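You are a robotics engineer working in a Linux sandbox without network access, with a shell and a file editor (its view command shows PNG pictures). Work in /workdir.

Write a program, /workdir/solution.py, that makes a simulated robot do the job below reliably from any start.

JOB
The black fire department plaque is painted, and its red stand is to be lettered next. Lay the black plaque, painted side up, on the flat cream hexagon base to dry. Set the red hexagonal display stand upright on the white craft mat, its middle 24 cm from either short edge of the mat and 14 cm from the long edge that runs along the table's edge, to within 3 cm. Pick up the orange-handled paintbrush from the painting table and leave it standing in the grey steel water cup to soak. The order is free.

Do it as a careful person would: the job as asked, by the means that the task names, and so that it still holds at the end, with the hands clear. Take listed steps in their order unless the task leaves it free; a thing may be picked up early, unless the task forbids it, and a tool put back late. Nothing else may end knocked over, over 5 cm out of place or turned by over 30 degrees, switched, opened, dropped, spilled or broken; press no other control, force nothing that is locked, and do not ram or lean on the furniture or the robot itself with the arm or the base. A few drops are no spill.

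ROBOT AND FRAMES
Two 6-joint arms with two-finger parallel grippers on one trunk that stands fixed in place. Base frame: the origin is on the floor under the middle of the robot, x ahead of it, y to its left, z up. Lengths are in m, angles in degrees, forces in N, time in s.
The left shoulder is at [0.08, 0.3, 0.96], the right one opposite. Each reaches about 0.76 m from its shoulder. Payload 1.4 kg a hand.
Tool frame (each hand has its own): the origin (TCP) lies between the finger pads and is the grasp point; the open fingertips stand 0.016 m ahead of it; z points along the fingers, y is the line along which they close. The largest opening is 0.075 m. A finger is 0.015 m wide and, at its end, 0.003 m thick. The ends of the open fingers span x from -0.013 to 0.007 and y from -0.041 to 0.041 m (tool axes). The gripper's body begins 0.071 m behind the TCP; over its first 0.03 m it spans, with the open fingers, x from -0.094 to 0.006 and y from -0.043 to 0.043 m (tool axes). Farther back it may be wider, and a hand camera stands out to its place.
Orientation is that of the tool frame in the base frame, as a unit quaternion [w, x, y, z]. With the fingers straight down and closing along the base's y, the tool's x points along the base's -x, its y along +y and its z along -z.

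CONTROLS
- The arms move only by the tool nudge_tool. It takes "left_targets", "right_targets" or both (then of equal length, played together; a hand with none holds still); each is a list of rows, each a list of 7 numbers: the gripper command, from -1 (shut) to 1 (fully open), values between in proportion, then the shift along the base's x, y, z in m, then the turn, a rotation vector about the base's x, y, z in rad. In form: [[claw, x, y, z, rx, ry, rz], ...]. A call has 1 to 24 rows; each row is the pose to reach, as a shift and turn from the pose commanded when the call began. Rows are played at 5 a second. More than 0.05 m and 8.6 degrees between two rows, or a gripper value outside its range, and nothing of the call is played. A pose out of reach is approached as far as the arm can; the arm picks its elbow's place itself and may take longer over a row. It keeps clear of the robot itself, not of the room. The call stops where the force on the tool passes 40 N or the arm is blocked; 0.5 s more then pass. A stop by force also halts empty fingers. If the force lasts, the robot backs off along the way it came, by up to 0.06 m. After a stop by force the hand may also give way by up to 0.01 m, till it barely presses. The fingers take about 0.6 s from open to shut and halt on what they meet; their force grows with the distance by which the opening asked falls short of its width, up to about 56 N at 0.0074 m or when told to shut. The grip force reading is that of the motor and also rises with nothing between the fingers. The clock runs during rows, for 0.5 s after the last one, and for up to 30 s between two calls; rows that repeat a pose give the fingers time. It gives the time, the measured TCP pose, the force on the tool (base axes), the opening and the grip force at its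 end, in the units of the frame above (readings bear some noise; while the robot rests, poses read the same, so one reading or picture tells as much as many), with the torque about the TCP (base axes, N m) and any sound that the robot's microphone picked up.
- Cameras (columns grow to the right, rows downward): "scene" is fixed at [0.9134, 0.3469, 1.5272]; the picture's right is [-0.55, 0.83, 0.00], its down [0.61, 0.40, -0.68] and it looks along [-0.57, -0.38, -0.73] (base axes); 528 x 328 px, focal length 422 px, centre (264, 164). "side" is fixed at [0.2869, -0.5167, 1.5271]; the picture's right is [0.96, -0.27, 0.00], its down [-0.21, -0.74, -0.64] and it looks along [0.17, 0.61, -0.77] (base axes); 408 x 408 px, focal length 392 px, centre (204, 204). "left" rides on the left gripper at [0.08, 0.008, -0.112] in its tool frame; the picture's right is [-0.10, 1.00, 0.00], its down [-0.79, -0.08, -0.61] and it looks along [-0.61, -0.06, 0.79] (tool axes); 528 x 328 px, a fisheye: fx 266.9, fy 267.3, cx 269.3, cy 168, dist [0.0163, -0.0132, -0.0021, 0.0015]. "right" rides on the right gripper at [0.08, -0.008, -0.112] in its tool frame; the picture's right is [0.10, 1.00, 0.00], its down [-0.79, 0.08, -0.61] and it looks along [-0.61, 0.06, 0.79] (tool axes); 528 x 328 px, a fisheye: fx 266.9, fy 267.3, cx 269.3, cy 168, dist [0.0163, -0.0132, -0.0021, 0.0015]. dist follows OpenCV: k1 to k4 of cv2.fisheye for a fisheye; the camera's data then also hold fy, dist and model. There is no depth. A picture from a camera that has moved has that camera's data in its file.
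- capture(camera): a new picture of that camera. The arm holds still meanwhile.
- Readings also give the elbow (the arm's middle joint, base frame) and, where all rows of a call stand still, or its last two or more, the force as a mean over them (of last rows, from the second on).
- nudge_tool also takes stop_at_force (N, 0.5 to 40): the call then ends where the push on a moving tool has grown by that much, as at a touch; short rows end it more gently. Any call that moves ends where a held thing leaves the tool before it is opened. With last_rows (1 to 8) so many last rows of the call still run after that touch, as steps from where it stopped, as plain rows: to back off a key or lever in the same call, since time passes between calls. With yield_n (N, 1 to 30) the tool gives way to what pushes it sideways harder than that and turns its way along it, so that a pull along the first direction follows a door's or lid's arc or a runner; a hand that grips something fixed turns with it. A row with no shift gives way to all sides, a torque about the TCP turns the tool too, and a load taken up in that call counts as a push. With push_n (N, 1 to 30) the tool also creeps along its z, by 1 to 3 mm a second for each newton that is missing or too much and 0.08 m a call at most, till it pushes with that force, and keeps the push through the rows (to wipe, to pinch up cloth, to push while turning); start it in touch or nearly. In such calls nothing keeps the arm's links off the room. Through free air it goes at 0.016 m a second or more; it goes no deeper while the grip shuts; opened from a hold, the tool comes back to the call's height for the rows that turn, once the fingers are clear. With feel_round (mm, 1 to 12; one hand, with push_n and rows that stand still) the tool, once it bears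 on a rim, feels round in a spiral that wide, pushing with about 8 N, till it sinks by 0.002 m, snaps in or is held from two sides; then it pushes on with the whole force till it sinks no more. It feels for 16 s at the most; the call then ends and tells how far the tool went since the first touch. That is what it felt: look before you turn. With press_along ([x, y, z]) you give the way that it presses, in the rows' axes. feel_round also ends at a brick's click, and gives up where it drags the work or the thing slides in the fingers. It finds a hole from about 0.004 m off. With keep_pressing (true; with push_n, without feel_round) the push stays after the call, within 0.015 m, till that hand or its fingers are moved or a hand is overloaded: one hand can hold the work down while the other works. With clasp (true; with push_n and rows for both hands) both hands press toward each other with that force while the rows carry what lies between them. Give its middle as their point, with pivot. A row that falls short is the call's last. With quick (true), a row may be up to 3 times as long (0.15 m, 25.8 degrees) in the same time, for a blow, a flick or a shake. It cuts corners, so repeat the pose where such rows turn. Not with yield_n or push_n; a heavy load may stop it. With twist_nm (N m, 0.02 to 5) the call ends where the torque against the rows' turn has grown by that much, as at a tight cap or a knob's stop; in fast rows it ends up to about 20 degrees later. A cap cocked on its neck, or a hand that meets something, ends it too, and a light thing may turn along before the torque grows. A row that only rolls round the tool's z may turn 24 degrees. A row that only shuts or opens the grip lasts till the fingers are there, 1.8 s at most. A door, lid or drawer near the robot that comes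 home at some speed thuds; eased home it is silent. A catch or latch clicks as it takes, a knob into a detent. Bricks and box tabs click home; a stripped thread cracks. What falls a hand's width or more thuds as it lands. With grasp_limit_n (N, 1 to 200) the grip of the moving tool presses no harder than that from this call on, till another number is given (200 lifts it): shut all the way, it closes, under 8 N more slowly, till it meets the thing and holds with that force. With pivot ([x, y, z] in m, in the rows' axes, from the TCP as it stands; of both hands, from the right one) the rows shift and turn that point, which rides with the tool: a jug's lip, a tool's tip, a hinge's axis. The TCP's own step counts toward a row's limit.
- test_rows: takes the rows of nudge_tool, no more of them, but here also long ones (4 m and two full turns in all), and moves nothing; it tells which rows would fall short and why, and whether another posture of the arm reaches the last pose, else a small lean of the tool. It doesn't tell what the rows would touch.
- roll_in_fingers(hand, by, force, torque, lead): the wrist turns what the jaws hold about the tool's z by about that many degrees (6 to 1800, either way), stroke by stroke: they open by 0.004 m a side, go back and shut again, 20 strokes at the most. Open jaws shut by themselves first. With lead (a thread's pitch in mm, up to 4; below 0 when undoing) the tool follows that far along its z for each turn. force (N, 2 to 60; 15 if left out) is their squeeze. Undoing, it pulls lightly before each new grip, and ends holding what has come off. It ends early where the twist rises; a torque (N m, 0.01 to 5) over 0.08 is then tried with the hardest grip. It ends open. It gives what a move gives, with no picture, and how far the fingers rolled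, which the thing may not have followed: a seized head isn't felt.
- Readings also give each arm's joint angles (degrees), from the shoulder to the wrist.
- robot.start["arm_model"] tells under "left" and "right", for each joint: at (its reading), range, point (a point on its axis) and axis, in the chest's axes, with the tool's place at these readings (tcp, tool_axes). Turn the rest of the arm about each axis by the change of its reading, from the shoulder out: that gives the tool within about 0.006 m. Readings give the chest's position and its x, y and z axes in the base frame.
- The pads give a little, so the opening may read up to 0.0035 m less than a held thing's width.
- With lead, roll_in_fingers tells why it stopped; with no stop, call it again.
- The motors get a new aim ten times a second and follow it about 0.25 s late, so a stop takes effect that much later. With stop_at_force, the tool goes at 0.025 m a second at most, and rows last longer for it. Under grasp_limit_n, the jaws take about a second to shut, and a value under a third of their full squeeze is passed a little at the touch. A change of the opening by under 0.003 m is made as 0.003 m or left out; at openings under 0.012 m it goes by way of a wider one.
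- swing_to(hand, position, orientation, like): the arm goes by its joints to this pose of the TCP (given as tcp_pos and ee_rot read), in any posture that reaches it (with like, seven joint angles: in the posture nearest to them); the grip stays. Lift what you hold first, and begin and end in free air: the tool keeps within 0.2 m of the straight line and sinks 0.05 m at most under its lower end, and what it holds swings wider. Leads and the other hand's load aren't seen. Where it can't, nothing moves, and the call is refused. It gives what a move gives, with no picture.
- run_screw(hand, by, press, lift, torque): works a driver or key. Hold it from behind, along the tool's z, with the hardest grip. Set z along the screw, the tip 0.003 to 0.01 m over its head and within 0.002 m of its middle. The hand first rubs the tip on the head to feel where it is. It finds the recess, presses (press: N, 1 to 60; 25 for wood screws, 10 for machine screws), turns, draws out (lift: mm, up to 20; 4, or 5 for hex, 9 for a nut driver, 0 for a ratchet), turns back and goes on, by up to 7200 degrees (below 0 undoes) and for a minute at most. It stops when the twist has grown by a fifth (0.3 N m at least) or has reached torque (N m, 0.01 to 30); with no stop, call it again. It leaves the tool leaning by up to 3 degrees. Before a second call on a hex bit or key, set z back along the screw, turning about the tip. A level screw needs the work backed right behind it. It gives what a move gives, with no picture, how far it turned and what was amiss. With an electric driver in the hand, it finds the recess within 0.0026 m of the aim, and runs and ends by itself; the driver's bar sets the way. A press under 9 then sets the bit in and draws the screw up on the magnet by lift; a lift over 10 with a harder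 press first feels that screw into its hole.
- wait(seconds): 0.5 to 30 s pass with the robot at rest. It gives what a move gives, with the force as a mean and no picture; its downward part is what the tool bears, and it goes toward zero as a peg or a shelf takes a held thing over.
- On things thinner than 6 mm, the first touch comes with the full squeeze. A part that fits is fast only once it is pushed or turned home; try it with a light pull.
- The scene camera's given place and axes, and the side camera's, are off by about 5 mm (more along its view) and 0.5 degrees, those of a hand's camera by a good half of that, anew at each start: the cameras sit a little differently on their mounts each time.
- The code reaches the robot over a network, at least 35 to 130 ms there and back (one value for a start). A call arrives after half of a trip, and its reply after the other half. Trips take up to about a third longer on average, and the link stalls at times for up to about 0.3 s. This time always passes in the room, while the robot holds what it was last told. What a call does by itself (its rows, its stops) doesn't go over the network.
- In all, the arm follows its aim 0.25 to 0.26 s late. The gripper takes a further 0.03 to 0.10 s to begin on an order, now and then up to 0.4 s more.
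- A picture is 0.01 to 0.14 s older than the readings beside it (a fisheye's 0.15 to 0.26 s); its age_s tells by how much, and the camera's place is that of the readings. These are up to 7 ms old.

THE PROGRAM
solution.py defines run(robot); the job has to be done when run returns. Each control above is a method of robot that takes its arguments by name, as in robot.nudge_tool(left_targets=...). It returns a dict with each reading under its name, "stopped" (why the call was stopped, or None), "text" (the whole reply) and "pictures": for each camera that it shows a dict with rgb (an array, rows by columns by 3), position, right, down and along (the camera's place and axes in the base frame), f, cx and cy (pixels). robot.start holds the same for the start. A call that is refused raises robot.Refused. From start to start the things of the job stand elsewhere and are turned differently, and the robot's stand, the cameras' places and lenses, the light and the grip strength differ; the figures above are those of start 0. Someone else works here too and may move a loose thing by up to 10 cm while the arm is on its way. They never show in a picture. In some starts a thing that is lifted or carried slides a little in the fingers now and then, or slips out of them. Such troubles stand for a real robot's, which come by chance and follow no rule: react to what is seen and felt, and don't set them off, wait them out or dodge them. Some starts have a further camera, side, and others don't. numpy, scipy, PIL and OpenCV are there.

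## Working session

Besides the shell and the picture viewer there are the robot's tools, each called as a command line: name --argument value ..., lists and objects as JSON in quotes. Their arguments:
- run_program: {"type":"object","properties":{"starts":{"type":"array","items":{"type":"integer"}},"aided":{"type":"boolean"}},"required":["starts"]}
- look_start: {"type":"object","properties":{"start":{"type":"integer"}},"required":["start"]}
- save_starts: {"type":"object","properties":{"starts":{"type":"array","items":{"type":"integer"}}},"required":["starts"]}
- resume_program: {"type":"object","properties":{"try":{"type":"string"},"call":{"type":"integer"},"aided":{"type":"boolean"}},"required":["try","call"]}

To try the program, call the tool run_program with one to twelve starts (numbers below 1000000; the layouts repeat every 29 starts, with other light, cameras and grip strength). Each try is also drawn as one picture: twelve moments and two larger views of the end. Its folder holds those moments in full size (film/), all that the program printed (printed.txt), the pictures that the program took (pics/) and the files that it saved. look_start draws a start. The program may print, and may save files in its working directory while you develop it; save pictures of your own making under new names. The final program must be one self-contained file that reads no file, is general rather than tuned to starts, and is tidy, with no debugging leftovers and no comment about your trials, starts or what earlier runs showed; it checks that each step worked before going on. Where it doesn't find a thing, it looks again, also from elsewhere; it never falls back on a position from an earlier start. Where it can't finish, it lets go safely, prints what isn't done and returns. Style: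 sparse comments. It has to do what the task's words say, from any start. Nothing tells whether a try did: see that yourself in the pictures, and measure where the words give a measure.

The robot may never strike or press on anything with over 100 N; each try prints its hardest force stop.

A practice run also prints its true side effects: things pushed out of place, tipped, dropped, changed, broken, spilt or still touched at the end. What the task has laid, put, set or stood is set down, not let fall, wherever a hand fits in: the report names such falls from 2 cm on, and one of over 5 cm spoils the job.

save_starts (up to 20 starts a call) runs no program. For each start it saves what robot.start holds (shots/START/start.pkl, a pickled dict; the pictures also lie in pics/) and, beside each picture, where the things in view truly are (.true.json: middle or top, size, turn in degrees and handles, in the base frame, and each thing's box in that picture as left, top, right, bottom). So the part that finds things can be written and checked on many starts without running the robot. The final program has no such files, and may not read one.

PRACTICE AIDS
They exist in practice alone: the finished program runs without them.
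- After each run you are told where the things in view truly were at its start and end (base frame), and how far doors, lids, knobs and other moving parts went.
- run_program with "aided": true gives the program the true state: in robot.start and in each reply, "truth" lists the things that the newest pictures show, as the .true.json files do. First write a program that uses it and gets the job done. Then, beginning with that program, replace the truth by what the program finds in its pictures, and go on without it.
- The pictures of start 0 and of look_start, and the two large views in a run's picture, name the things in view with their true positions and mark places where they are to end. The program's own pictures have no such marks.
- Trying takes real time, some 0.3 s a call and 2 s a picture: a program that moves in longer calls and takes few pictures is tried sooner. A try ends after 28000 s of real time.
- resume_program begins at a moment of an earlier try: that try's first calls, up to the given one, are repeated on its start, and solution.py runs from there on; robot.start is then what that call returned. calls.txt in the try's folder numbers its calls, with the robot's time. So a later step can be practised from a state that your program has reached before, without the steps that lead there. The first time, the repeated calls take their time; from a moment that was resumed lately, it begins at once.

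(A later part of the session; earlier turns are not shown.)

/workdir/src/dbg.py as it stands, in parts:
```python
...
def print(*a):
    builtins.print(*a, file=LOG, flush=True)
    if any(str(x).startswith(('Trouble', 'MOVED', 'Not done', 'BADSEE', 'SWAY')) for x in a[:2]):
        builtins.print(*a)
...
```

View /tmp/m101.png

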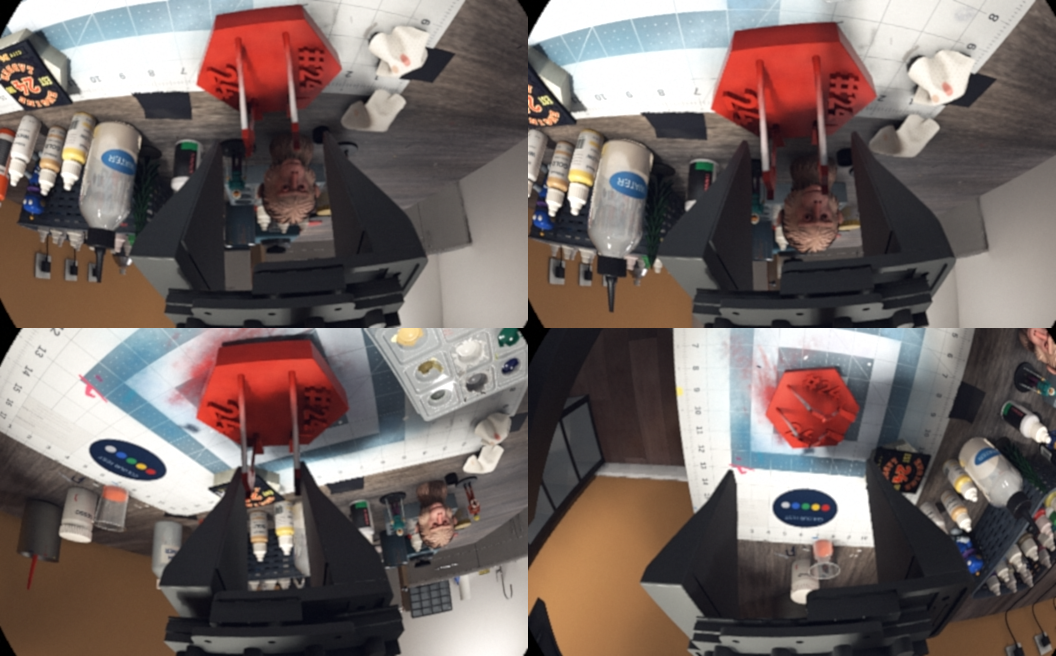

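run_program --starts '[120,121,122,123,124,125,126,127,128,129]'

```text
start 120: the program ran to its end; ended at 220 s after 164 calls; force stops 0; side effects: none; picture: runs/023_start120/film.png
truly, at the start (base frame, m): black plaque middle [0.419, 0.102, 0.764], turned 140.0 degrees; bare hexagon base middle [0.523, 0.127, 0.769], turned -45.0 degrees; red display stand middle [0.43, 0.258, 0.799], turned -36.0 degrees; craft mat top [0.375, 0.092, 0.762], turned -45.0 degrees; round brush middle [0.433, -0.069, 0.766], turned -146.0 degrees; steel water cup middle [0.674, -0.194, 0.805], turned -63.0 degrees; monkey bust middle [0.462, 0.379, 0.806], turned -45.0 degrees; crumpled paper towel middle [0.318, 0.326, 0.772], its own corners [[0.335, 0.304, 0.77], [0.342, 0.338, 0.769], [0.3, 0.346, 0.764], [0.295, 0.316, 0.769]], 57% lying open; used paper towel middle [0.364, 0.39, 0.772], its own corners [[0.397, 0.382, 0.767], [0.369, 0.421, 0.773], [0.339, 0.408, 0.763], [0.353, 0.362, 0.766]], 71% lying open; black bottle cap middle [0.427, 0.395, 0.766], turned -45.0 degrees; bottle cap middle [0.551, 0.316, 0.831], turned -129.0 degrees; explorer figure middle [0.519, 0.361, 0.791], turned -45.0 degrees; thinner bottle middle [0.551, 0.316, 0.794], turned -129.0 degrees; tape scrap middle [0.495, -0.202, 0.762], its own corners [[0.483, -0.219, 0.76], [0.516, -0.196, 0.762], [0.507, -0.184, 0.762], [0.474, -0.207, 0.76]], 100% lying open; paint palette middle [0.28, 0.209, 0.767], turned -24.0 degrees; nozzle cap middle [0.58, 0.238, 0.891], turned -100.0 degrees
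truly, at the end (base frame, m): black plaque middle [0.522, 0.127, 0.778], turned 135.0 degrees; bare hexagon base middle [0.524, 0.127, 0.769], turned -45.0 degrees; red display stand middle [0.372, 0.092, 0.799], turned -54.0 degrees; craft mat top [0.375, 0.092, 0.762], turned -45.0 degrees; round brush middle [0.685, -0.176, 0.836], turned -135.0 degrees; steel water cup middle [0.674, -0.194, 0.805], turned -63.0 degrees; crumpled paper towel middle [0.318, 0.326, 0.772], its own corners [[0.335, 0.304, 0.77], [0.342, 0.338, 0.769], [0.3, 0.346, 0.764], [0.295, 0.316, 0.769]], 57% lying open; paint palette middle [0.28, 0.209, 0.767], turned -24.0 degrees; used paper towel middle [0.364, 0.39, 0.772], its own corners [[0.397, 0.382, 0.767], [0.369, 0.421, 0.773], [0.339, 0.408, 0.763], [0.353, 0.362, 0.766]], 71% lying open; monkey bust middle [0.462, 0.379, 0.806], turned -45.0 degrees; black bottle cap middle [0.427, 0.395, 0.766], turned -45.0 degrees; rescue worker figure middle [0.431, 0.454, 0.792], turned -45.0 degrees; bottle cap middle [0.551, 0.316, 0.831], turned -129.0 degrees; nozzle cap middle [0.58, 0.238, 0.891], turned -100.0 degrees; explorer figure middle [0.519, 0.361, 0.791], turned -45.0 degrees; tape scrap middle [0.495, -0.202, 0.762], its own corners [[0.483, -0.219, 0.76], [0.516, -0.196, 0.762], [0.507, -0.184, 0.762], [0.474, -0.207, 0.76]], 100% lying open
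Trouble: the stand is not where it was

start 121: the program ran to its end; ended at 209 s after 158 calls; force stops 0; side effects: none; picture: runs/023_start121/film.png
truly, at the start (base frame, m): black plaque middle [0.431, 0.036, 0.764], turned 121.0 degrees; bare hexagon base middle [0.559, 0.092, 0.769], turned -45.0 degrees; red display stand middle [0.465, 0.213, 0.799], turned 136.0 degrees; craft mat top [0.41, 0.057, 0.762], turned -45.0 degrees; round brush middle [0.492, -0.099, 0.766], turned 40.0 degrees; steel water cup middle [0.653, -0.281, 0.805], turned 87.0 degrees; crumpled paper towel middle [0.354, 0.291, 0.772], its own corners [[0.37, 0.269, 0.77], [0.377, 0.302, 0.769], [0.335, 0.311, 0.764], [0.33, 0.281, 0.769]], 57% lying open; used paper towel middle [0.399, 0.355, 0.772], its own corners [[0.432, 0.347, 0.767], [0.404, 0.386, 0.773], [0.374, 0.373, 0.763], [0.389, 0.327, 0.766]], 71% lying open; monkey bust middle [0.498, 0.343, 0.806], turned -45.0 degrees; black bottle cap middle [0.462, 0.36, 0.766], turned -45.0 degrees; rescue worker figure middle [0.467, 0.419, 0.792], turned -45.0 degrees; tape scrap middle [0.53, -0.237, 0.762], its own corners [[0.518, -0.255, 0.76], [0.551, -0.232, 0.762], [0.543, -0.22, 0.762], [0.51, -0.242, 0.76]], 100% lying open; explorer figure middle [0.555, 0.326, 0.791], turned -45.0 degrees; paint palette middle [0.315, 0.174, 0.767], turned -24.0 degrees; bottle cap middle [0.587, 0.281, 0.831], turned -129.0 degrees; bottle cap middle [0.579, 0.398, 0.827], turned -75.0 degrees
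truly, at the end (base frame, m): black plaque middle [0.558, 0.094, 0.778], turned 123.0 degrees; bare hexagon base middle [0.557, 0.094, 0.769], turned -46.0 degrees; red display stand middle [0.41, 0.054, 0.799], turned 114.0 degrees; craft mat top [0.41, 0.057, 0.762], turned -45.0 degrees; round brush middle [0.633, -0.274, 0.836], turned -18.0 degrees; steel water cup middle [0.653, -0.281, 0.805], turned 87.0 degrees; crumpled paper towel middle [0.354, 0.291, 0.772], its own corners [[0.37, 0.269, 0.77], [0.377, 0.302, 0.769], [0.335, 0.311, 0.764], [0.33, 0.281, 0.769]], 57% lying open; used paper towel middle [0.399, 0.355, 0.772], its own corners [[0.432, 0.347, 0.767], [0.404, 0.386, 0.773], [0.374, 0.373, 0.763], [0.389, 0.327, 0.766]], 71% lying open; paint palette middle [0.315, 0.174, 0.767], turned -24.0 degrees; monkey bust middle [0.498, 0.343, 0.806], turned -45.0 degrees; black bottle cap middle [0.462, 0.36, 0.766], turned -45.0 degrees; rescue worker figure middle [0.467, 0.419, 0.792], turned -45.0 degrees; tape scrap middle [0.53, -0.237, 0.762], its own corners [[0.518, -0.255, 0.76], [0.551, -0.232, 0.762], [0.543, -0.22, 0.762], [0.51, -0.242, 0.76]], 100% lying open; bottle cap middle [0.587, 0.281, 0.831], turned -129.0 degrees; explorer figure middle [0.555, 0.326, 0.791], turned -45.0 degrees; bottle cap middle [0.579, 0.398, 0.827], turned -75.0 degrees

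start 122: the program ran to its end; ended at 202 s after 158 calls; force stops 0; side effects: none; picture: runs/023_start122/film.png
truly, at the start (base frame, m): black plaque middle [0.308, 0.071, 0.764], turned 12.0 degrees; bare hexagon base middle [0.488, 0.163, 0.769], turned -45.0 degrees; red display stand middle [0.395, 0.293, 0.799], turned -36.0 degrees; craft mat top [0.339, 0.127, 0.762], turned -45.0 degrees; round brush middle [0.47, 0.03, 0.766], turned 47.0 degrees; steel water cup middle [0.501, -0.17, 0.805], turned 5.0 degrees; bottle cap middle [0.516, 0.351, 0.831], turned -129.0 degrees; monkey bust middle [0.427, 0.414, 0.806], turned -45.0 degrees; nozzle cap middle [0.544, 0.274, 0.891], turned -100.0 degrees; thinner bottle middle [0.516, 0.351, 0.794], turned -129.0 degrees; water squeeze bottle middle [0.544, 0.274, 0.819], turned -100.0 degrees; crumpled paper towel middle [0.283, 0.361, 0.772], its own corners [[0.3, 0.34, 0.77], [0.306, 0.373, 0.769], [0.264, 0.382, 0.764], [0.259, 0.352, 0.769]], 57% lying open; bottle cap middle [0.54, 0.232, 0.824], turned -133.0 degrees; explorer figure middle [0.484, 0.396, 0.791], turned -45.0 degrees; black bottle cap middle [0.392, 0.431, 0.766], turned -45.0 degrees; used paper towel middle [0.329, 0.426, 0.772], its own corners [[0.362, 0.417, 0.767], [0.333, 0.456, 0.773], [0.304, 0.443, 0.763], [0.318, 0.397, 0.766]], 71% lying open
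truly, at the end (base frame, m): black plaque middle [0.483, 0.162, 0.778], turned 15.0 degrees; bare hexagon base middle [0.482, 0.161, 0.769], turned -45.0 degrees; red display stand middle [0.344, 0.122, 0.799], turned -67.0 degrees; craft mat top [0.339, 0.127, 0.762], turned -45.0 degrees; round brush middle [0.492, -0.189, 0.837], turned 50.0 degrees; steel water cup middle [0.501, -0.17, 0.805], turned 5.0 degrees; crumpled paper towel middle [0.283, 0.361, 0.772], its own corners [[0.3, 0.34, 0.77], [0.306, 0.373, 0.769], [0.264, 0.382, 0.764], [0.259, 0.352, 0.769]], 57% lying open; paint palette middle [0.244, 0.244, 0.767], turned -24.0 degrees; used paper towel middle [0.329, 0.426, 0.772], its own corners [[0.362, 0.417, 0.767], [0.333, 0.456, 0.773], [0.304, 0.443, 0.763], [0.318, 0.397, 0.766]], 71% lying open; monkey bust middle [0.427, 0.414, 0.806], turned -45.0 degrees; black bottle cap middle [0.392, 0.431, 0.766], turned -45.0 degrees; nozzle cap middle [0.544, 0.274, 0.891], turned -100.0 degrees; bottle cap middle [0.516, 0.351, 0.831], turned -129.0 degrees; rescue worker figure middle [0.396, 0.49, 0.792], turned -45.0 degrees; explorer figure middle [0.484, 0.396, 0.791], turned -45.0 degrees; thinner bottle middle [0.516, 0.351, 0.794], turned -129.0 degrees

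start 123: the program ran to its end; ended at 222 s after 163 calls; force stops 0; side effects: none; picture: runs/023_start123/film.png
truly, at the start (base frame, m): black plaque middle [0.253, 0.068, 0.764], turned -133.0 degrees; bare hexagon base middle [0.488, 0.163, 0.769], turned -45.0 degrees; red display stand middle [0.395, 0.293, 0.799], turned -36.0 degrees; craft mat top [0.339, 0.127, 0.762], turned -45.0 degrees; round brush middle [0.449, 0.011, 0.766], turned 43.0 degrees; steel water cup middle [0.583, -0.245, 0.805], turned -12.0 degrees; bottle cap middle [0.516, 0.351, 0.831], turned -129.0 degrees; monkey bust middle [0.427, 0.414, 0.806], turned -45.0 degrees; nozzle cap middle [0.544, 0.274, 0.891], turned -100.0 degrees; thinner bottle middle [0.516, 0.351, 0.794], turned -129.0 degrees; water squeeze bottle middle [0.544, 0.274, 0.819], turned -100.0 degrees; bottle cap middle [0.54, 0.232, 0.824], turned -133.0 degrees; crumpled paper towel middle [0.283, 0.361, 0.772], its own corners [[0.3, 0.34, 0.77], [0.306, 0.373, 0.769], [0.264, 0.382, 0.764], [0.259, 0.352, 0.769]], 57% lying open; explorer figure middle [0.484, 0.396, 0.791], turned -45.0 degrees; black bottle cap middle [0.392, 0.431, 0.766], turned -45.0 degrees; used paper towel middle [0.329, 0.426, 0.772], its own corners [[0.362, 0.417, 0.767], [0.333, 0.456, 0.773], [0.304, 0.443, 0.763], [0.318, 0.397, 0.766]], 71% lying open
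truly, at the end (base frame, m): black plaque middle [0.485, 0.164, 0.778], turned -165.0 degrees; bare hexagon base middle [0.488, 0.163, 0.769], turned -45.0 degrees; red display stand middle [0.343, 0.124, 0.799], turned -67.0 degrees; craft mat top [0.339, 0.127, 0.762], turned -45.0 degrees; round brush middle [0.562, -0.239, 0.835], turned -8.0 degrees; steel water cup middle [0.583, -0.245, 0.805], turned -12.0 degrees; crumpled paper towel middle [0.283, 0.361, 0.772], its own corners [[0.3, 0.34, 0.77], [0.306, 0.373, 0.769], [0.264, 0.382, 0.764], [0.259, 0.352, 0.769]], 57% lying open; paint palette middle [0.244, 0.244, 0.767], turned -24.0 degrees; used paper towel middle [0.329, 0.426, 0.772], its own corners [[0.362, 0.417, 0.767], [0.333, 0.456, 0.773], [0.304, 0.443, 0.763], [0.318, 0.397, 0.766]], 71% lying open; monkey bust middle [0.427, 0.414, 0.806], turned -45.0 degrees; black bottle cap middle [0.392, 0.431, 0.766], turned -45.0 degrees; nozzle cap middle [0.544, 0.274, 0.891], turned -100.0 degrees; bottle cap middle [0.516, 0.351, 0.831], turned -129.0 degrees; rescue worker figure middle [0.396, 0.49, 0.792], turned -45.0 degrees; explorer figure middle [0.484, 0.396, 0.791], turned -45.0 degrees; thinner bottle middle [0.516, 0.351, 0.794], turned -129.0 degrees

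start 124: the program ran to its end; ended at 215 s after 160 calls; force stops 0; side effects: none; picture: runs/023_start124/film.png
truly, at the start (base frame, m): black plaque middle [0.361, 0.115, 0.764], turned 134.0 degrees; bare hexagon base middle [0.497, 0.062, 0.769], turned 47.0 degrees; red display stand middle [0.43, 0.258, 0.799], turned -36.0 degrees; craft mat top [0.375, 0.092, 0.762], turned -45.0 degrees; round brush middle [0.452, -0.083, 0.766], turned -18.0 degrees; steel water cup middle [0.625, -0.187, 0.805], turned 48.0 degrees; monkey bust middle [0.462, 0.379, 0.806], turned -45.0 degrees; crumpled paper towel middle [0.318, 0.326, 0.772], its own corners [[0.335, 0.304, 0.77], [0.342, 0.338, 0.769], [0.3, 0.346, 0.764], [0.295, 0.316, 0.769]], 57% lying open; used paper towel middle [0.364, 0.39, 0.772], its own corners [[0.397, 0.382, 0.767], [0.369, 0.421, 0.773], [0.339, 0.408, 0.763], [0.353, 0.362, 0.766]], 71% lying open; black bottle cap middle [0.427, 0.395, 0.766], turned -45.0 degrees; bottle cap middle [0.551, 0.316, 0.831], turned -129.0 degrees; explorer figure middle [0.519, 0.361, 0.791], turned -45.0 degrees; thinner bottle middle [0.551, 0.316, 0.794], turned -129.0 degrees; tape scrap middle [0.495, -0.202, 0.762], its own corners [[0.483, -0.219, 0.76], [0.516, -0.196, 0.762], [0.507, -0.184, 0.762], [0.474, -0.207, 0.76]], 100% lying open; paint palette middle [0.28, 0.209, 0.767], turned -24.0 degrees; rescue worker figure middle [0.431, 0.454, 0.792], turned -45.0 degrees
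truly, at the end (base frame, m): black plaque middle [0.496, 0.065, 0.778], turned 135.0 degrees; bare hexagon base middle [0.497, 0.062, 0.769], turned 47.0 degrees; red display stand middle [0.376, 0.09, 0.799], turned -65.0 degrees; craft mat top [0.375, 0.092, 0.762], turned -45.0 degrees; round brush middle [0.627, -0.207, 0.836], turned 84.0 degrees; steel water cup middle [0.625, -0.187, 0.805], turned 48.0 degrees; crumpled paper towel middle [0.318, 0.326, 0.772], its own corners [[0.335, 0.304, 0.77], [0.342, 0.338, 0.769], [0.3, 0.346, 0.764], [0.295, 0.316, 0.769]], 57% lying open; paint palette middle [0.28, 0.209, 0.767], turned -24.0 degrees; used paper towel middle [0.364, 0.39, 0.772], its own corners [[0.397, 0.382, 0.767], [0.369, 0.421, 0.773], [0.339, 0.408, 0.763], [0.353, 0.362, 0.766]], 71% lying open; monkey bust middle [0.462, 0.379, 0.806], turned -45.0 degrees; black bottle cap middle [0.427, 0.395, 0.766], turned -45.0 degrees; rescue worker figure middle [0.431, 0.454, 0.792], turned -45.0 degrees; bottle cap middle [0.551, 0.316, 0.831], turned -129.0 degrees; tape scrap middle [0.495, -0.202, 0.762], its own corners [[0.483, -0.219, 0.76], [0.516, -0.196, 0.762], [0.507, -0.184, 0.762], [0.474, -0.207, 0.76]], 100% lying open; nozzle cap middle [0.58, 0.238, 0.891], turned -100.0 degrees; explorer figure middle [0.519, 0.361, 0.791], turned -45.0 degrees

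start 125: the program ran to its end; ended at 236 s after 183 calls; force stops 0; side effects: none; picture: runs/023_start125/film.png
truly, at the start (base frame, m): black plaque middle [0.417, 0.083, 0.764], turned -101.0 degrees; bare hexagon base middle [0.581, 0.138, 0.769], turned -149.0 degrees; red display stand middle [0.466, 0.293, 0.799], turned -36.0 degrees; craft mat top [0.41, 0.127, 0.762], turned -45.0 degrees; round brush middle [0.47, 0.006, 0.766], turned -126.0 degrees; steel water cup middle [0.646, -0.189, 0.805], turned 9.0 degrees; crumpled paper towel middle [0.354, 0.361, 0.772], its own corners [[0.37, 0.34, 0.77], [0.377, 0.373, 0.769], [0.335, 0.382, 0.764], [0.33, 0.352, 0.769]], 57% lying open; paint palette middle [0.315, 0.244, 0.767], turned -24.0 degrees; used paper towel middle [0.399, 0.426, 0.772], its own corners [[0.432, 0.417, 0.767], [0.404, 0.456, 0.773], [0.374, 0.443, 0.763], [0.389, 0.397, 0.766]], 71% lying open; monkey bust middle [0.498, 0.414, 0.806], turned -45.0 degrees; black bottle cap middle [0.462, 0.431, 0.766], turned -45.0 degrees; bottle cap middle [0.587, 0.351, 0.831], turned -129.0 degrees; explorer figure middle [0.555, 0.396, 0.791], turned -45.0 degrees; nozzle cap middle [0.615, 0.274, 0.891], turned -100.0 degrees; thinner bottle middle [0.587, 0.351, 0.794], turned -129.0 degrees; tape scrap middle [0.53, -0.166, 0.762], its own corners [[0.518, -0.184, 0.76], [0.551, -0.161, 0.762], [0.543, -0.149, 0.762], [0.51, -0.172, 0.76]], 100% lying open
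truly, at the end (base frame, m): black plaque middle [0.581, 0.138, 0.778], turned -66.0 degrees; bare hexagon base middle [0.58, 0.138, 0.769], turned -150.0 degrees; red display stand middle [0.412, 0.134, 0.799], turned -53.0 degrees; craft mat top [0.41, 0.127, 0.762], turned -45.0 degrees; round brush middle [0.66, -0.173, 0.835], turned -140.0 degrees; steel water cup middle [0.646, -0.189, 0.805], turned 9.0 degrees; paint palette middle [0.315, 0.244, 0.767], turned -24.0 degrees; crumpled paper towel middle [0.354, 0.361, 0.772], its own corners [[0.37, 0.34, 0.77], [0.377, 0.373, 0.769], [0.335, 0.382, 0.764], [0.33, 0.352, 0.769]], 57% lying open; used paper towel middle [0.399, 0.426, 0.772], its own corners [[0.432, 0.417, 0.767], [0.404, 0.456, 0.773], [0.374, 0.443, 0.763], [0.389, 0.397, 0.766]], 71% lying open; monkey bust middle [0.498, 0.414, 0.806], turned -45.0 degrees; black bottle cap middle [0.462, 0.431, 0.766], turned -45.0 degrees; rescue worker figure middle [0.467, 0.49, 0.792], turned -45.0 degrees; bottle cap middle [0.587, 0.351, 0.831], turned -129.0 degrees; nozzle cap middle [0.615, 0.274, 0.891], turned -100.0 degrees; tape scrap middle [0.53, -0.166, 0.762], its own corners [[0.518, -0.184, 0.76], [0.551, -0.161, 0.762], [0.543, -0.149, 0.762], [0.51, -0.172, 0.76]], 100% lying open; explorer figure middle [0.555, 0.396, 0.791], turned -45.0 degrees
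Trouble: stopped in row 9 (left hand): the held thing left the tool; the commanded pose is now the measured one

start 126: the program ran to its end; ended at 207 s after 160 calls; force stops 0; side effects: none; picture: runs/023_start126/film.png
truly, at the start (base frame, m): black plaque middle [0.404, 0.17, 0.764], turned 9.0 degrees; bare hexagon base middle [0.496, 0.231, 0.769], turned -134.0 degrees; red display stand middle [0.43, 0.329, 0.799], turned -36.0 degrees; craft mat top [0.375, 0.163, 0.762], turned -45.0 degrees; round brush middle [0.477, 0.021, 0.766], turned 53.0 degrees; steel water cup middle [0.549, -0.129, 0.805], turned -117.0 degrees; paint palette middle [0.28, 0.28, 0.767], turned -24.0 degrees; crumpled paper towel middle [0.318, 0.397, 0.772], its own corners [[0.335, 0.375, 0.77], [0.342, 0.408, 0.769], [0.3, 0.417, 0.764], [0.295, 0.387, 0.769]], 57% lying open; nozzle cap middle [0.58, 0.309, 0.891], turned -100.0 degrees; bottle cap middle [0.551, 0.387, 0.831], turned -129.0 degrees; monkey bust middle [0.462, 0.45, 0.806], turned -45.0 degrees; bottle cap middle [0.576, 0.268, 0.824], turned -133.0 degrees; water squeeze bottle middle [0.58, 0.309, 0.819], turned -100.0 degrees; used paper towel middle [0.364, 0.461, 0.772], its own corners [[0.397, 0.453, 0.767], [0.369, 0.492, 0.773], [0.339, 0.479, 0.763], [0.353, 0.433, 0.766]], 71% lying open; thinner bottle middle [0.551, 0.387, 0.794], turned -129.0 degrees; yellow paint bottle middle [0.576, 0.268, 0.79], turned -133.0 degrees
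truly, at the end (base frame, m): black plaque middle [0.496, 0.23, 0.778], turned 5.0 degrees; bare hexagon base middle [0.496, 0.231, 0.769], turned -135.0 degrees; red display stand middle [0.381, 0.157, 0.799], turned -67.0 degrees; craft mat top [0.375, 0.163, 0.762], turned -45.0 degrees; round brush middle [0.546, -0.15, 0.836], turned 76.0 degrees; steel water cup middle [0.549, -0.129, 0.805], turned -117.0 degrees; paint palette middle [0.28, 0.28, 0.767], turned -24.0 degrees; crumpled paper towel middle [0.318, 0.397, 0.772], its own corners [[0.335, 0.375, 0.77], [0.342, 0.408, 0.769], [0.3, 0.417, 0.764], [0.295, 0.387, 0.769]], 57% lying open; used paper towel middle [0.364, 0.461, 0.772], its own corners [[0.397, 0.453, 0.767], [0.369, 0.492, 0.773], [0.339, 0.479, 0.763], [0.353, 0.433, 0.766]], 71% lying open; monkey bust middle [0.462, 0.45, 0.806], turned -45.0 degrees; black bottle cap middle [0.427, 0.466, 0.766], turned -45.0 degrees; nozzle cap middle [0.58, 0.309, 0.891], turned -100.0 degrees; bottle cap middle [0.551, 0.387, 0.831], turned -129.0 degrees; bottle cap middle [0.576, 0.268, 0.824], turned -133.0 degrees; rescue worker figure middle [0.431, 0.525, 0.792], turned -45.0 degrees; explorer figure middle [0.519, 0.432, 0.791], turned -45.0 degrees

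start 127: the program ran to its end; ended at 234 s after 180 calls; force stops 0; side effects: none; picture: runs/023_start127/film.png
truly, at the start (base frame, m): black plaque middle [0.362, 0.0, 0.764], turned 54.0 degrees; bare hexagon base middle [0.523, 0.127, 0.769], turned -45.0 degrees; red display stand middle [0.406, 0.278, 0.799], turned 45.0 degrees; craft mat top [0.375, 0.092, 0.762], turned -45.0 degrees; round brush middle [0.545, 0.023, 0.766], turned -129.0 degrees; steel water cup middle [0.441, -0.11, 0.807], turned -77.0 degrees; monkey bust middle [0.462, 0.379, 0.806], turned -45.0 degrees; crumpled paper towel middle [0.318, 0.326, 0.772], its own corners [[0.335, 0.304, 0.77], [0.342, 0.338, 0.769], [0.3, 0.346, 0.764], [0.295, 0.316, 0.769]], 57% lying open; used paper towel middle [0.364, 0.39, 0.772], its own corners [[0.397, 0.382, 0.767], [0.369, 0.421, 0.773], [0.339, 0.408, 0.763], [0.353, 0.362, 0.766]], 71% lying open; black bottle cap middle [0.427, 0.395, 0.766], turned -45.0 degrees; bottle cap middle [0.551, 0.316, 0.831], turned -129.0 degrees; explorer figure middle [0.519, 0.361, 0.791], turned -45.0 degrees; thinner bottle middle [0.551, 0.316, 0.794], turned -129.0 degrees; tape scrap middle [0.495, -0.202, 0.762], its own corners [[0.483, -0.219, 0.76], [0.516, -0.196, 0.762], [0.507, -0.184, 0.762], [0.474, -0.207, 0.76]], 100% lying open; paint palette middle [0.28, 0.209, 0.767], turned -24.0 degrees; rescue worker figure middle [0.431, 0.454, 0.792], turned -45.0 degrees
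truly, at the end (base frame, m): black plaque middle [0.522, 0.131, 0.778], turned 135.0 degrees; bare hexagon base middle [0.522, 0.129, 0.769], turned -45.0 degrees; red display stand middle [0.373, 0.091, 0.799], turned 14.0 degrees; craft mat top [0.375, 0.092, 0.762], turned -45.0 degrees; round brush middle [0.461, -0.115, 0.837], turned 162.0 degrees; steel water cup middle [0.441, -0.11, 0.807], turned -77.0 degrees; crumpled paper towel middle [0.318, 0.326, 0.772], its own corners [[0.335, 0.304, 0.77], [0.342, 0.338, 0.769], [0.3, 0.346, 0.764], [0.295, 0.316, 0.769]], 57% lying open; paint palette middle [0.28, 0.209, 0.767], turned -24.0 degrees; used paper towel middle [0.364, 0.39, 0.772], its own corners [[0.397, 0.382, 0.767], [0.369, 0.421, 0.773], [0.339, 0.408, 0.763], [0.353, 0.362, 0.766]], 71% lying open; monkey bust middle [0.462, 0.379, 0.806], turned -45.0 degrees; black bottle cap middle [0.427, 0.395, 0.766], turned -45.0 degrees; rescue worker figure middle [0.431, 0.454, 0.792], turned -45.0 degrees; bottle cap middle [0.551, 0.316, 0.831], turned -129.0 degrees; nozzle cap middle [0.58, 0.238, 0.891], turned -100.0 degrees; tape scrap middle [0.495, -0.202, 0.762], its own corners [[0.483, -0.219, 0.76], [0.516, -0.196, 0.762], [0.507, -0.184, 0.762], [0.474, -0.207, 0.76]], 100% lying open; explorer figure middle [0.519, 0.361, 0.791], turned -45.0 degrees

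start 128: the program ran to its end; ended at 212 s after 162 calls; force stops 0; side effects: none; picture: runs/023_start128/film.png
truly, at the start (base frame, m): black plaque middle [0.392, -0.046, 0.764], turned -94.0 degrees; bare hexagon base middle [0.582, 0.037, 0.769], turned -132.0 degrees; red display stand middle [0.447, 0.237, 0.799], turned 125.0 degrees; craft mat top [0.41, 0.057, 0.762], turned -45.0 degrees; round brush middle [0.491, -0.137, 0.766], turned -115.0 degrees; steel water cup middle [0.603, -0.206, 0.805], turned -30.0 degrees; crumpled paper towel middle [0.354, 0.291, 0.772], its own corners [[0.37, 0.269, 0.77], [0.377, 0.302, 0.769], [0.335, 0.311, 0.764], [0.33, 0.281, 0.769]], 57% lying open; used paper towel middle [0.399, 0.355, 0.772], its own corners [[0.432, 0.347, 0.767], [0.404, 0.386, 0.773], [0.374, 0.373, 0.763], [0.389, 0.327, 0.766]], 71% lying open; monkey bust middle [0.498, 0.343, 0.806], turned -45.0 degrees; black bottle cap middle [0.462, 0.36, 0.766], turned -45.0 degrees; rescue worker figure middle [0.467, 0.419, 0.792], turned -45.0 degrees; tape scrap middle [0.53, -0.237, 0.762], its own corners [[0.518, -0.255, 0.76], [0.551, -0.232, 0.762], [0.543, -0.22, 0.762], [0.51, -0.242, 0.76]], 100% lying open; paint palette middle [0.315, 0.174, 0.767], turned -24.0 degrees; explorer figure middle [0.555, 0.326, 0.791], turned -45.0 degrees; bottle cap middle [0.587, 0.281, 0.831], turned -129.0 degrees; thinner bottle middle [0.587, 0.281, 0.794], turned -129.0 degrees
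truly, at the end (base frame, m): black plaque middle [0.583, 0.039, 0.778], turned -97.0 degrees; bare hexagon base middle [0.585, 0.04, 0.769], turned -132.0 degrees; red display stand middle [0.413, 0.052, 0.799], turned 94.0 degrees; craft mat top [0.41, 0.057, 0.762], turned -45.0 degrees; round brush middle [0.613, -0.186, 0.836], turned -134.0 degrees; steel water cup middle [0.603, -0.206, 0.805], turned -30.0 degrees; crumpled paper towel middle [0.354, 0.291, 0.772], its own corners [[0.37, 0.269, 0.77], [0.377, 0.302, 0.769], [0.335, 0.311, 0.764], [0.33, 0.281, 0.769]], 57% lying open; used paper towel middle [0.399, 0.355, 0.772], its own corners [[0.432, 0.347, 0.767], [0.404, 0.386, 0.773], [0.374, 0.373, 0.763], [0.389, 0.327, 0.766]], 71% lying open; paint palette middle [0.315, 0.174, 0.767], turned -24.0 degrees; monkey bust middle [0.498, 0.343, 0.806], turned -45.0 degrees; black bottle cap middle [0.462, 0.36, 0.766], turned -45.0 degrees; rescue worker figure middle [0.467, 0.419, 0.792], turned -45.0 degrees; tape scrap middle [0.53, -0.237, 0.762], its own corners [[0.518, -0.255, 0.76], [0.551, -0.232, 0.762], [0.543, -0.22, 0.762], [0.51, -0.242, 0.76]], 100% lying open; bottle cap middle [0.587, 0.281, 0.831], turned -129.0 degrees; explorer figure middle [0.555, 0.326, 0.791], turned -45.0 degrees; bottle cap middle [0.579, 0.398, 0.827], turned -75.0 degrees

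start 129: the program ran to its end; ended at 201 s after 157 calls; force stops 0; side effects: none; picture: runs/023_start129/film.png
truly, at the start (base frame, m): black plaque middle [0.421, 0.064, 0.764], turned -69.0 degrees; bare hexagon base middle [0.594, 0.127, 0.769], turned -45.0 degrees; red display stand middle [0.466, 0.281, 0.799], turned -47.0 degrees; craft mat top [0.445, 0.092, 0.762], turned -45.0 degrees; round brush middle [0.494, -0.084, 0.766], turned -86.0 degrees; steel water cup middle [0.651, -0.228, 0.805], turned -43.0 degrees; crumpled paper towel middle [0.389, 0.326, 0.772], its own corners [[0.406, 0.304, 0.77], [0.412, 0.338, 0.769], [0.371, 0.346, 0.764], [0.365, 0.316, 0.769]], 57% lying open; used paper towel middle [0.435, 0.39, 0.772], its own corners [[0.468, 0.382, 0.767], [0.439, 0.421, 0.773], [0.41, 0.408, 0.763], [0.424, 0.362, 0.766]], 71% lying open; paint palette middle [0.35, 0.209, 0.767], turned -24.0 degrees; monkey bust middle [0.533, 0.379, 0.806], turned -45.0 degrees; black bottle cap middle [0.498, 0.395, 0.766], turned -45.0 degrees; rescue worker figure middle [0.502, 0.454, 0.792], turned -45.0 degrees; tape scrap middle [0.566, -0.202, 0.762], its own corners [[0.553, -0.219, 0.76], [0.587, -0.196, 0.762], [0.578, -0.184, 0.762], [0.545, -0.207, 0.76]], 100% lying open; explorer figure middle [0.59, 0.361, 0.791], turned -45.0 degrees; bottle cap middle [0.622, 0.316, 0.831], turned -129.0 degrees; thinner bottle middle [0.622, 0.316, 0.794], turned -129.0 degrees
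truly, at the end (base frame, m): black plaque middle [0.598, 0.132, 0.778], turned -75.0 degrees; bare hexagon base middle [0.596, 0.134, 0.769], turned -46.0 degrees; red display stand middle [0.446, 0.088, 0.799], turned -76.0 degrees; craft mat top [0.445, 0.092, 0.762], turned -45.0 degrees; round brush middle [0.665, -0.212, 0.836], turned -134.0 degrees; steel water cup middle [0.651, -0.228, 0.805], turned -43.0 degrees; crumpled paper towel middle [0.389, 0.326, 0.772], its own corners [[0.406, 0.304, 0.77], [0.412, 0.338, 0.769], [0.371, 0.346, 0.764], [0.365, 0.316, 0.769]], 57% lying open; paint palette middle [0.35, 0.209, 0.767], turned -24.0 degrees; used paper towel middle [0.435, 0.39, 0.772], its own corners [[0.468, 0.382, 0.767], [0.439, 0.421, 0.773], [0.41, 0.408, 0.763], [0.424, 0.362, 0.766]], 71% lying open; monkey bust middle [0.533, 0.379, 0.806], turned -45.0 degrees; black bottle cap middle [0.498, 0.395, 0.766], turned -45.0 degrees; rescue worker figure middle [0.502, 0.454, 0.792], turned -45.0 degrees; bottle cap middle [0.622, 0.316, 0.831], turned -129.0 degrees; tape scrap middle [0.566, -0.202, 0.762], its own corners [[0.553, -0.219, 0.76], [0.587, -0.196, 0.762], [0.578, -0.184, 0.762], [0.545, -0.207, 0.76]], 100% lying open; explorer figure middle [0.59, 0.361, 0.791], turned -45.0 degrees; nozzle cap middle [0.651, 0.238, 0.891], turned -100.0 degrees
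```

```bash
cd /workdir && python3 - <<'E'
from PIL import Image, ImageDraw
import glob
ims=[]
for s in range(120,130):
    f=sorted(glob.glob(f'runs/023_start{s}/film/*.png'))[-1]
    im=Image.open(f).convert('RGB'); 
    ImageDraw.Draw(im).text((4,4),str(s),fill=(255,255,0)); ims.append(im)
print(ims[0].size)
w,h=ims[0].size
M=Image.new('RGB',(3*w,4*h))
for i,im in enumerate(ims): M.paste(im,((i%3)*w,(i//3)*h))
M.save('/tmp/ends.png')
E
for s in 022_start114 023_start125 021_start104; do echo $s; ls runs/$s/pics | grep png | tr '\n' ' '; echo; done
```

```text
(640, 400)
022_start114
000_left.png 000_right.png 000_scene.png 000_side.png 003_scene.png 004_side.png 006_left.png 009_left.png 011_left.png 014_left.png 018_right.png 020_right.png 022_right.png 025_right.png 027_scene.png 028_side.png 031_left.png 032_scene.png 033_side.png 035_left.png 036_scene.png 037_side.png 039_left.png 042_left.png 050_left.png 055_left.png 057_right.png 058_scene.png 059_side.png 074_left.png 075_scene.png 076_side.png 078_left.png 079_scene.png 080_side.png 084_right.png 085_scene.png 086_side.png 090_left.png 092_left.png 099_left.png 106_right.png 107_scene.png 108_side.png 120_right.png 121_scene.png 122_side.png 132_right.png 133_scene.png 134_side.png 137_left.png 138_scene.png 139_side.png 141_left.png 143_left.png 147_left.png 156_left.png 157_scene.png 158_side.png 160_left.png 162_left.png 166_left.png 171_left.png 184_left.png 185_scene.png 186_side.png 188_left.png 189_scene.png 190_side.png 193_right.png 194_scene.png 195_side.png 198_left.png 199_scene.png 200_side.png 
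023_start125
000_left.png 000_right.png 000_scene.png 000_side.png 003_scene.png 004_side.png 006_left.png 009_left.png 011_left.png 014_left.png 018_right.png 020_right.png 022_right.png 025_right.png 027_scene.png 028_side.png 031_left.png 032_scene.png 033_side.png 035_left.png 036_scene.png 037_side.png 039_left.png 041_left.png 050_left.png 055_left.png 057_right.png 058_scene.png 059_side.png 075_left.png 076_scene.png 077_side.png 079_left.png 080_scene.png 081_side.png 085_right.png 086_scene.png 087_side.png 091_left.png 093_left.png 102_left.png 110_right.png 111_scene.png 112_side.png 122_right.png 123_scene.png 124_side.png 134_right.png 135_scene.png 136_side.png 139_left.png 140_scene.png 141_side.png 143_left.png 145_left.png 149_left.png 159_left.png 160_scene.png 161_side.png 163_left.png 164_scene.png 165_side.png 167_left.png 169_left.png 173_left.png 178_left.png 189_left.png 190_scene.png 191_side.png 193_left.png 194_scene.png 195_side.png 198_right.png 199_scene.png 200_side.png 203_left.png 204_scene.png 205_side.png 
021_start104
000_left.png 000_right.png 000_scene.png 000_side.png 003_scene.png 004_side.png 006_left.png 009_left.png 011_left.png 013_left.png 017_right.png 020_right.png 022_right.png 024_right.png 027_scene.png 028_side.png 031_left.png 032_scene.png 033_side.png 035_left.png 036_scene.png 037_side.png 039_left.png 041_left.png 050_left.png 055_left.png 057_right.png 058_scene.png 059_side.png 074_left.png 075_scene.png 076_side.png 078_left.png 079_scene.png 080_side.png 084_right.png 085_scene.png 086_side.png 088_right.png 090_right.png 100_right.png 108_left.png 109_scene.png 110_side.png 121_left.png 122_scene.png 123_side.png 131_right.png 132_scene.png 133_side.png 136_left.png 137_scene.png 138_side.png 140_left.png 142_left.png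 147_left.png 155_left.png 156_scene.png 157_side.png 159_left.png 161_left.png 165_left.png 170_left.png 183_left.png 184_scene.png 185_side.png 187_left.png 188_scene.png 189_side.png 192_right.png 193_scene.png 194_side.png 196_right.png 197_scene.png 198_side.png 
```

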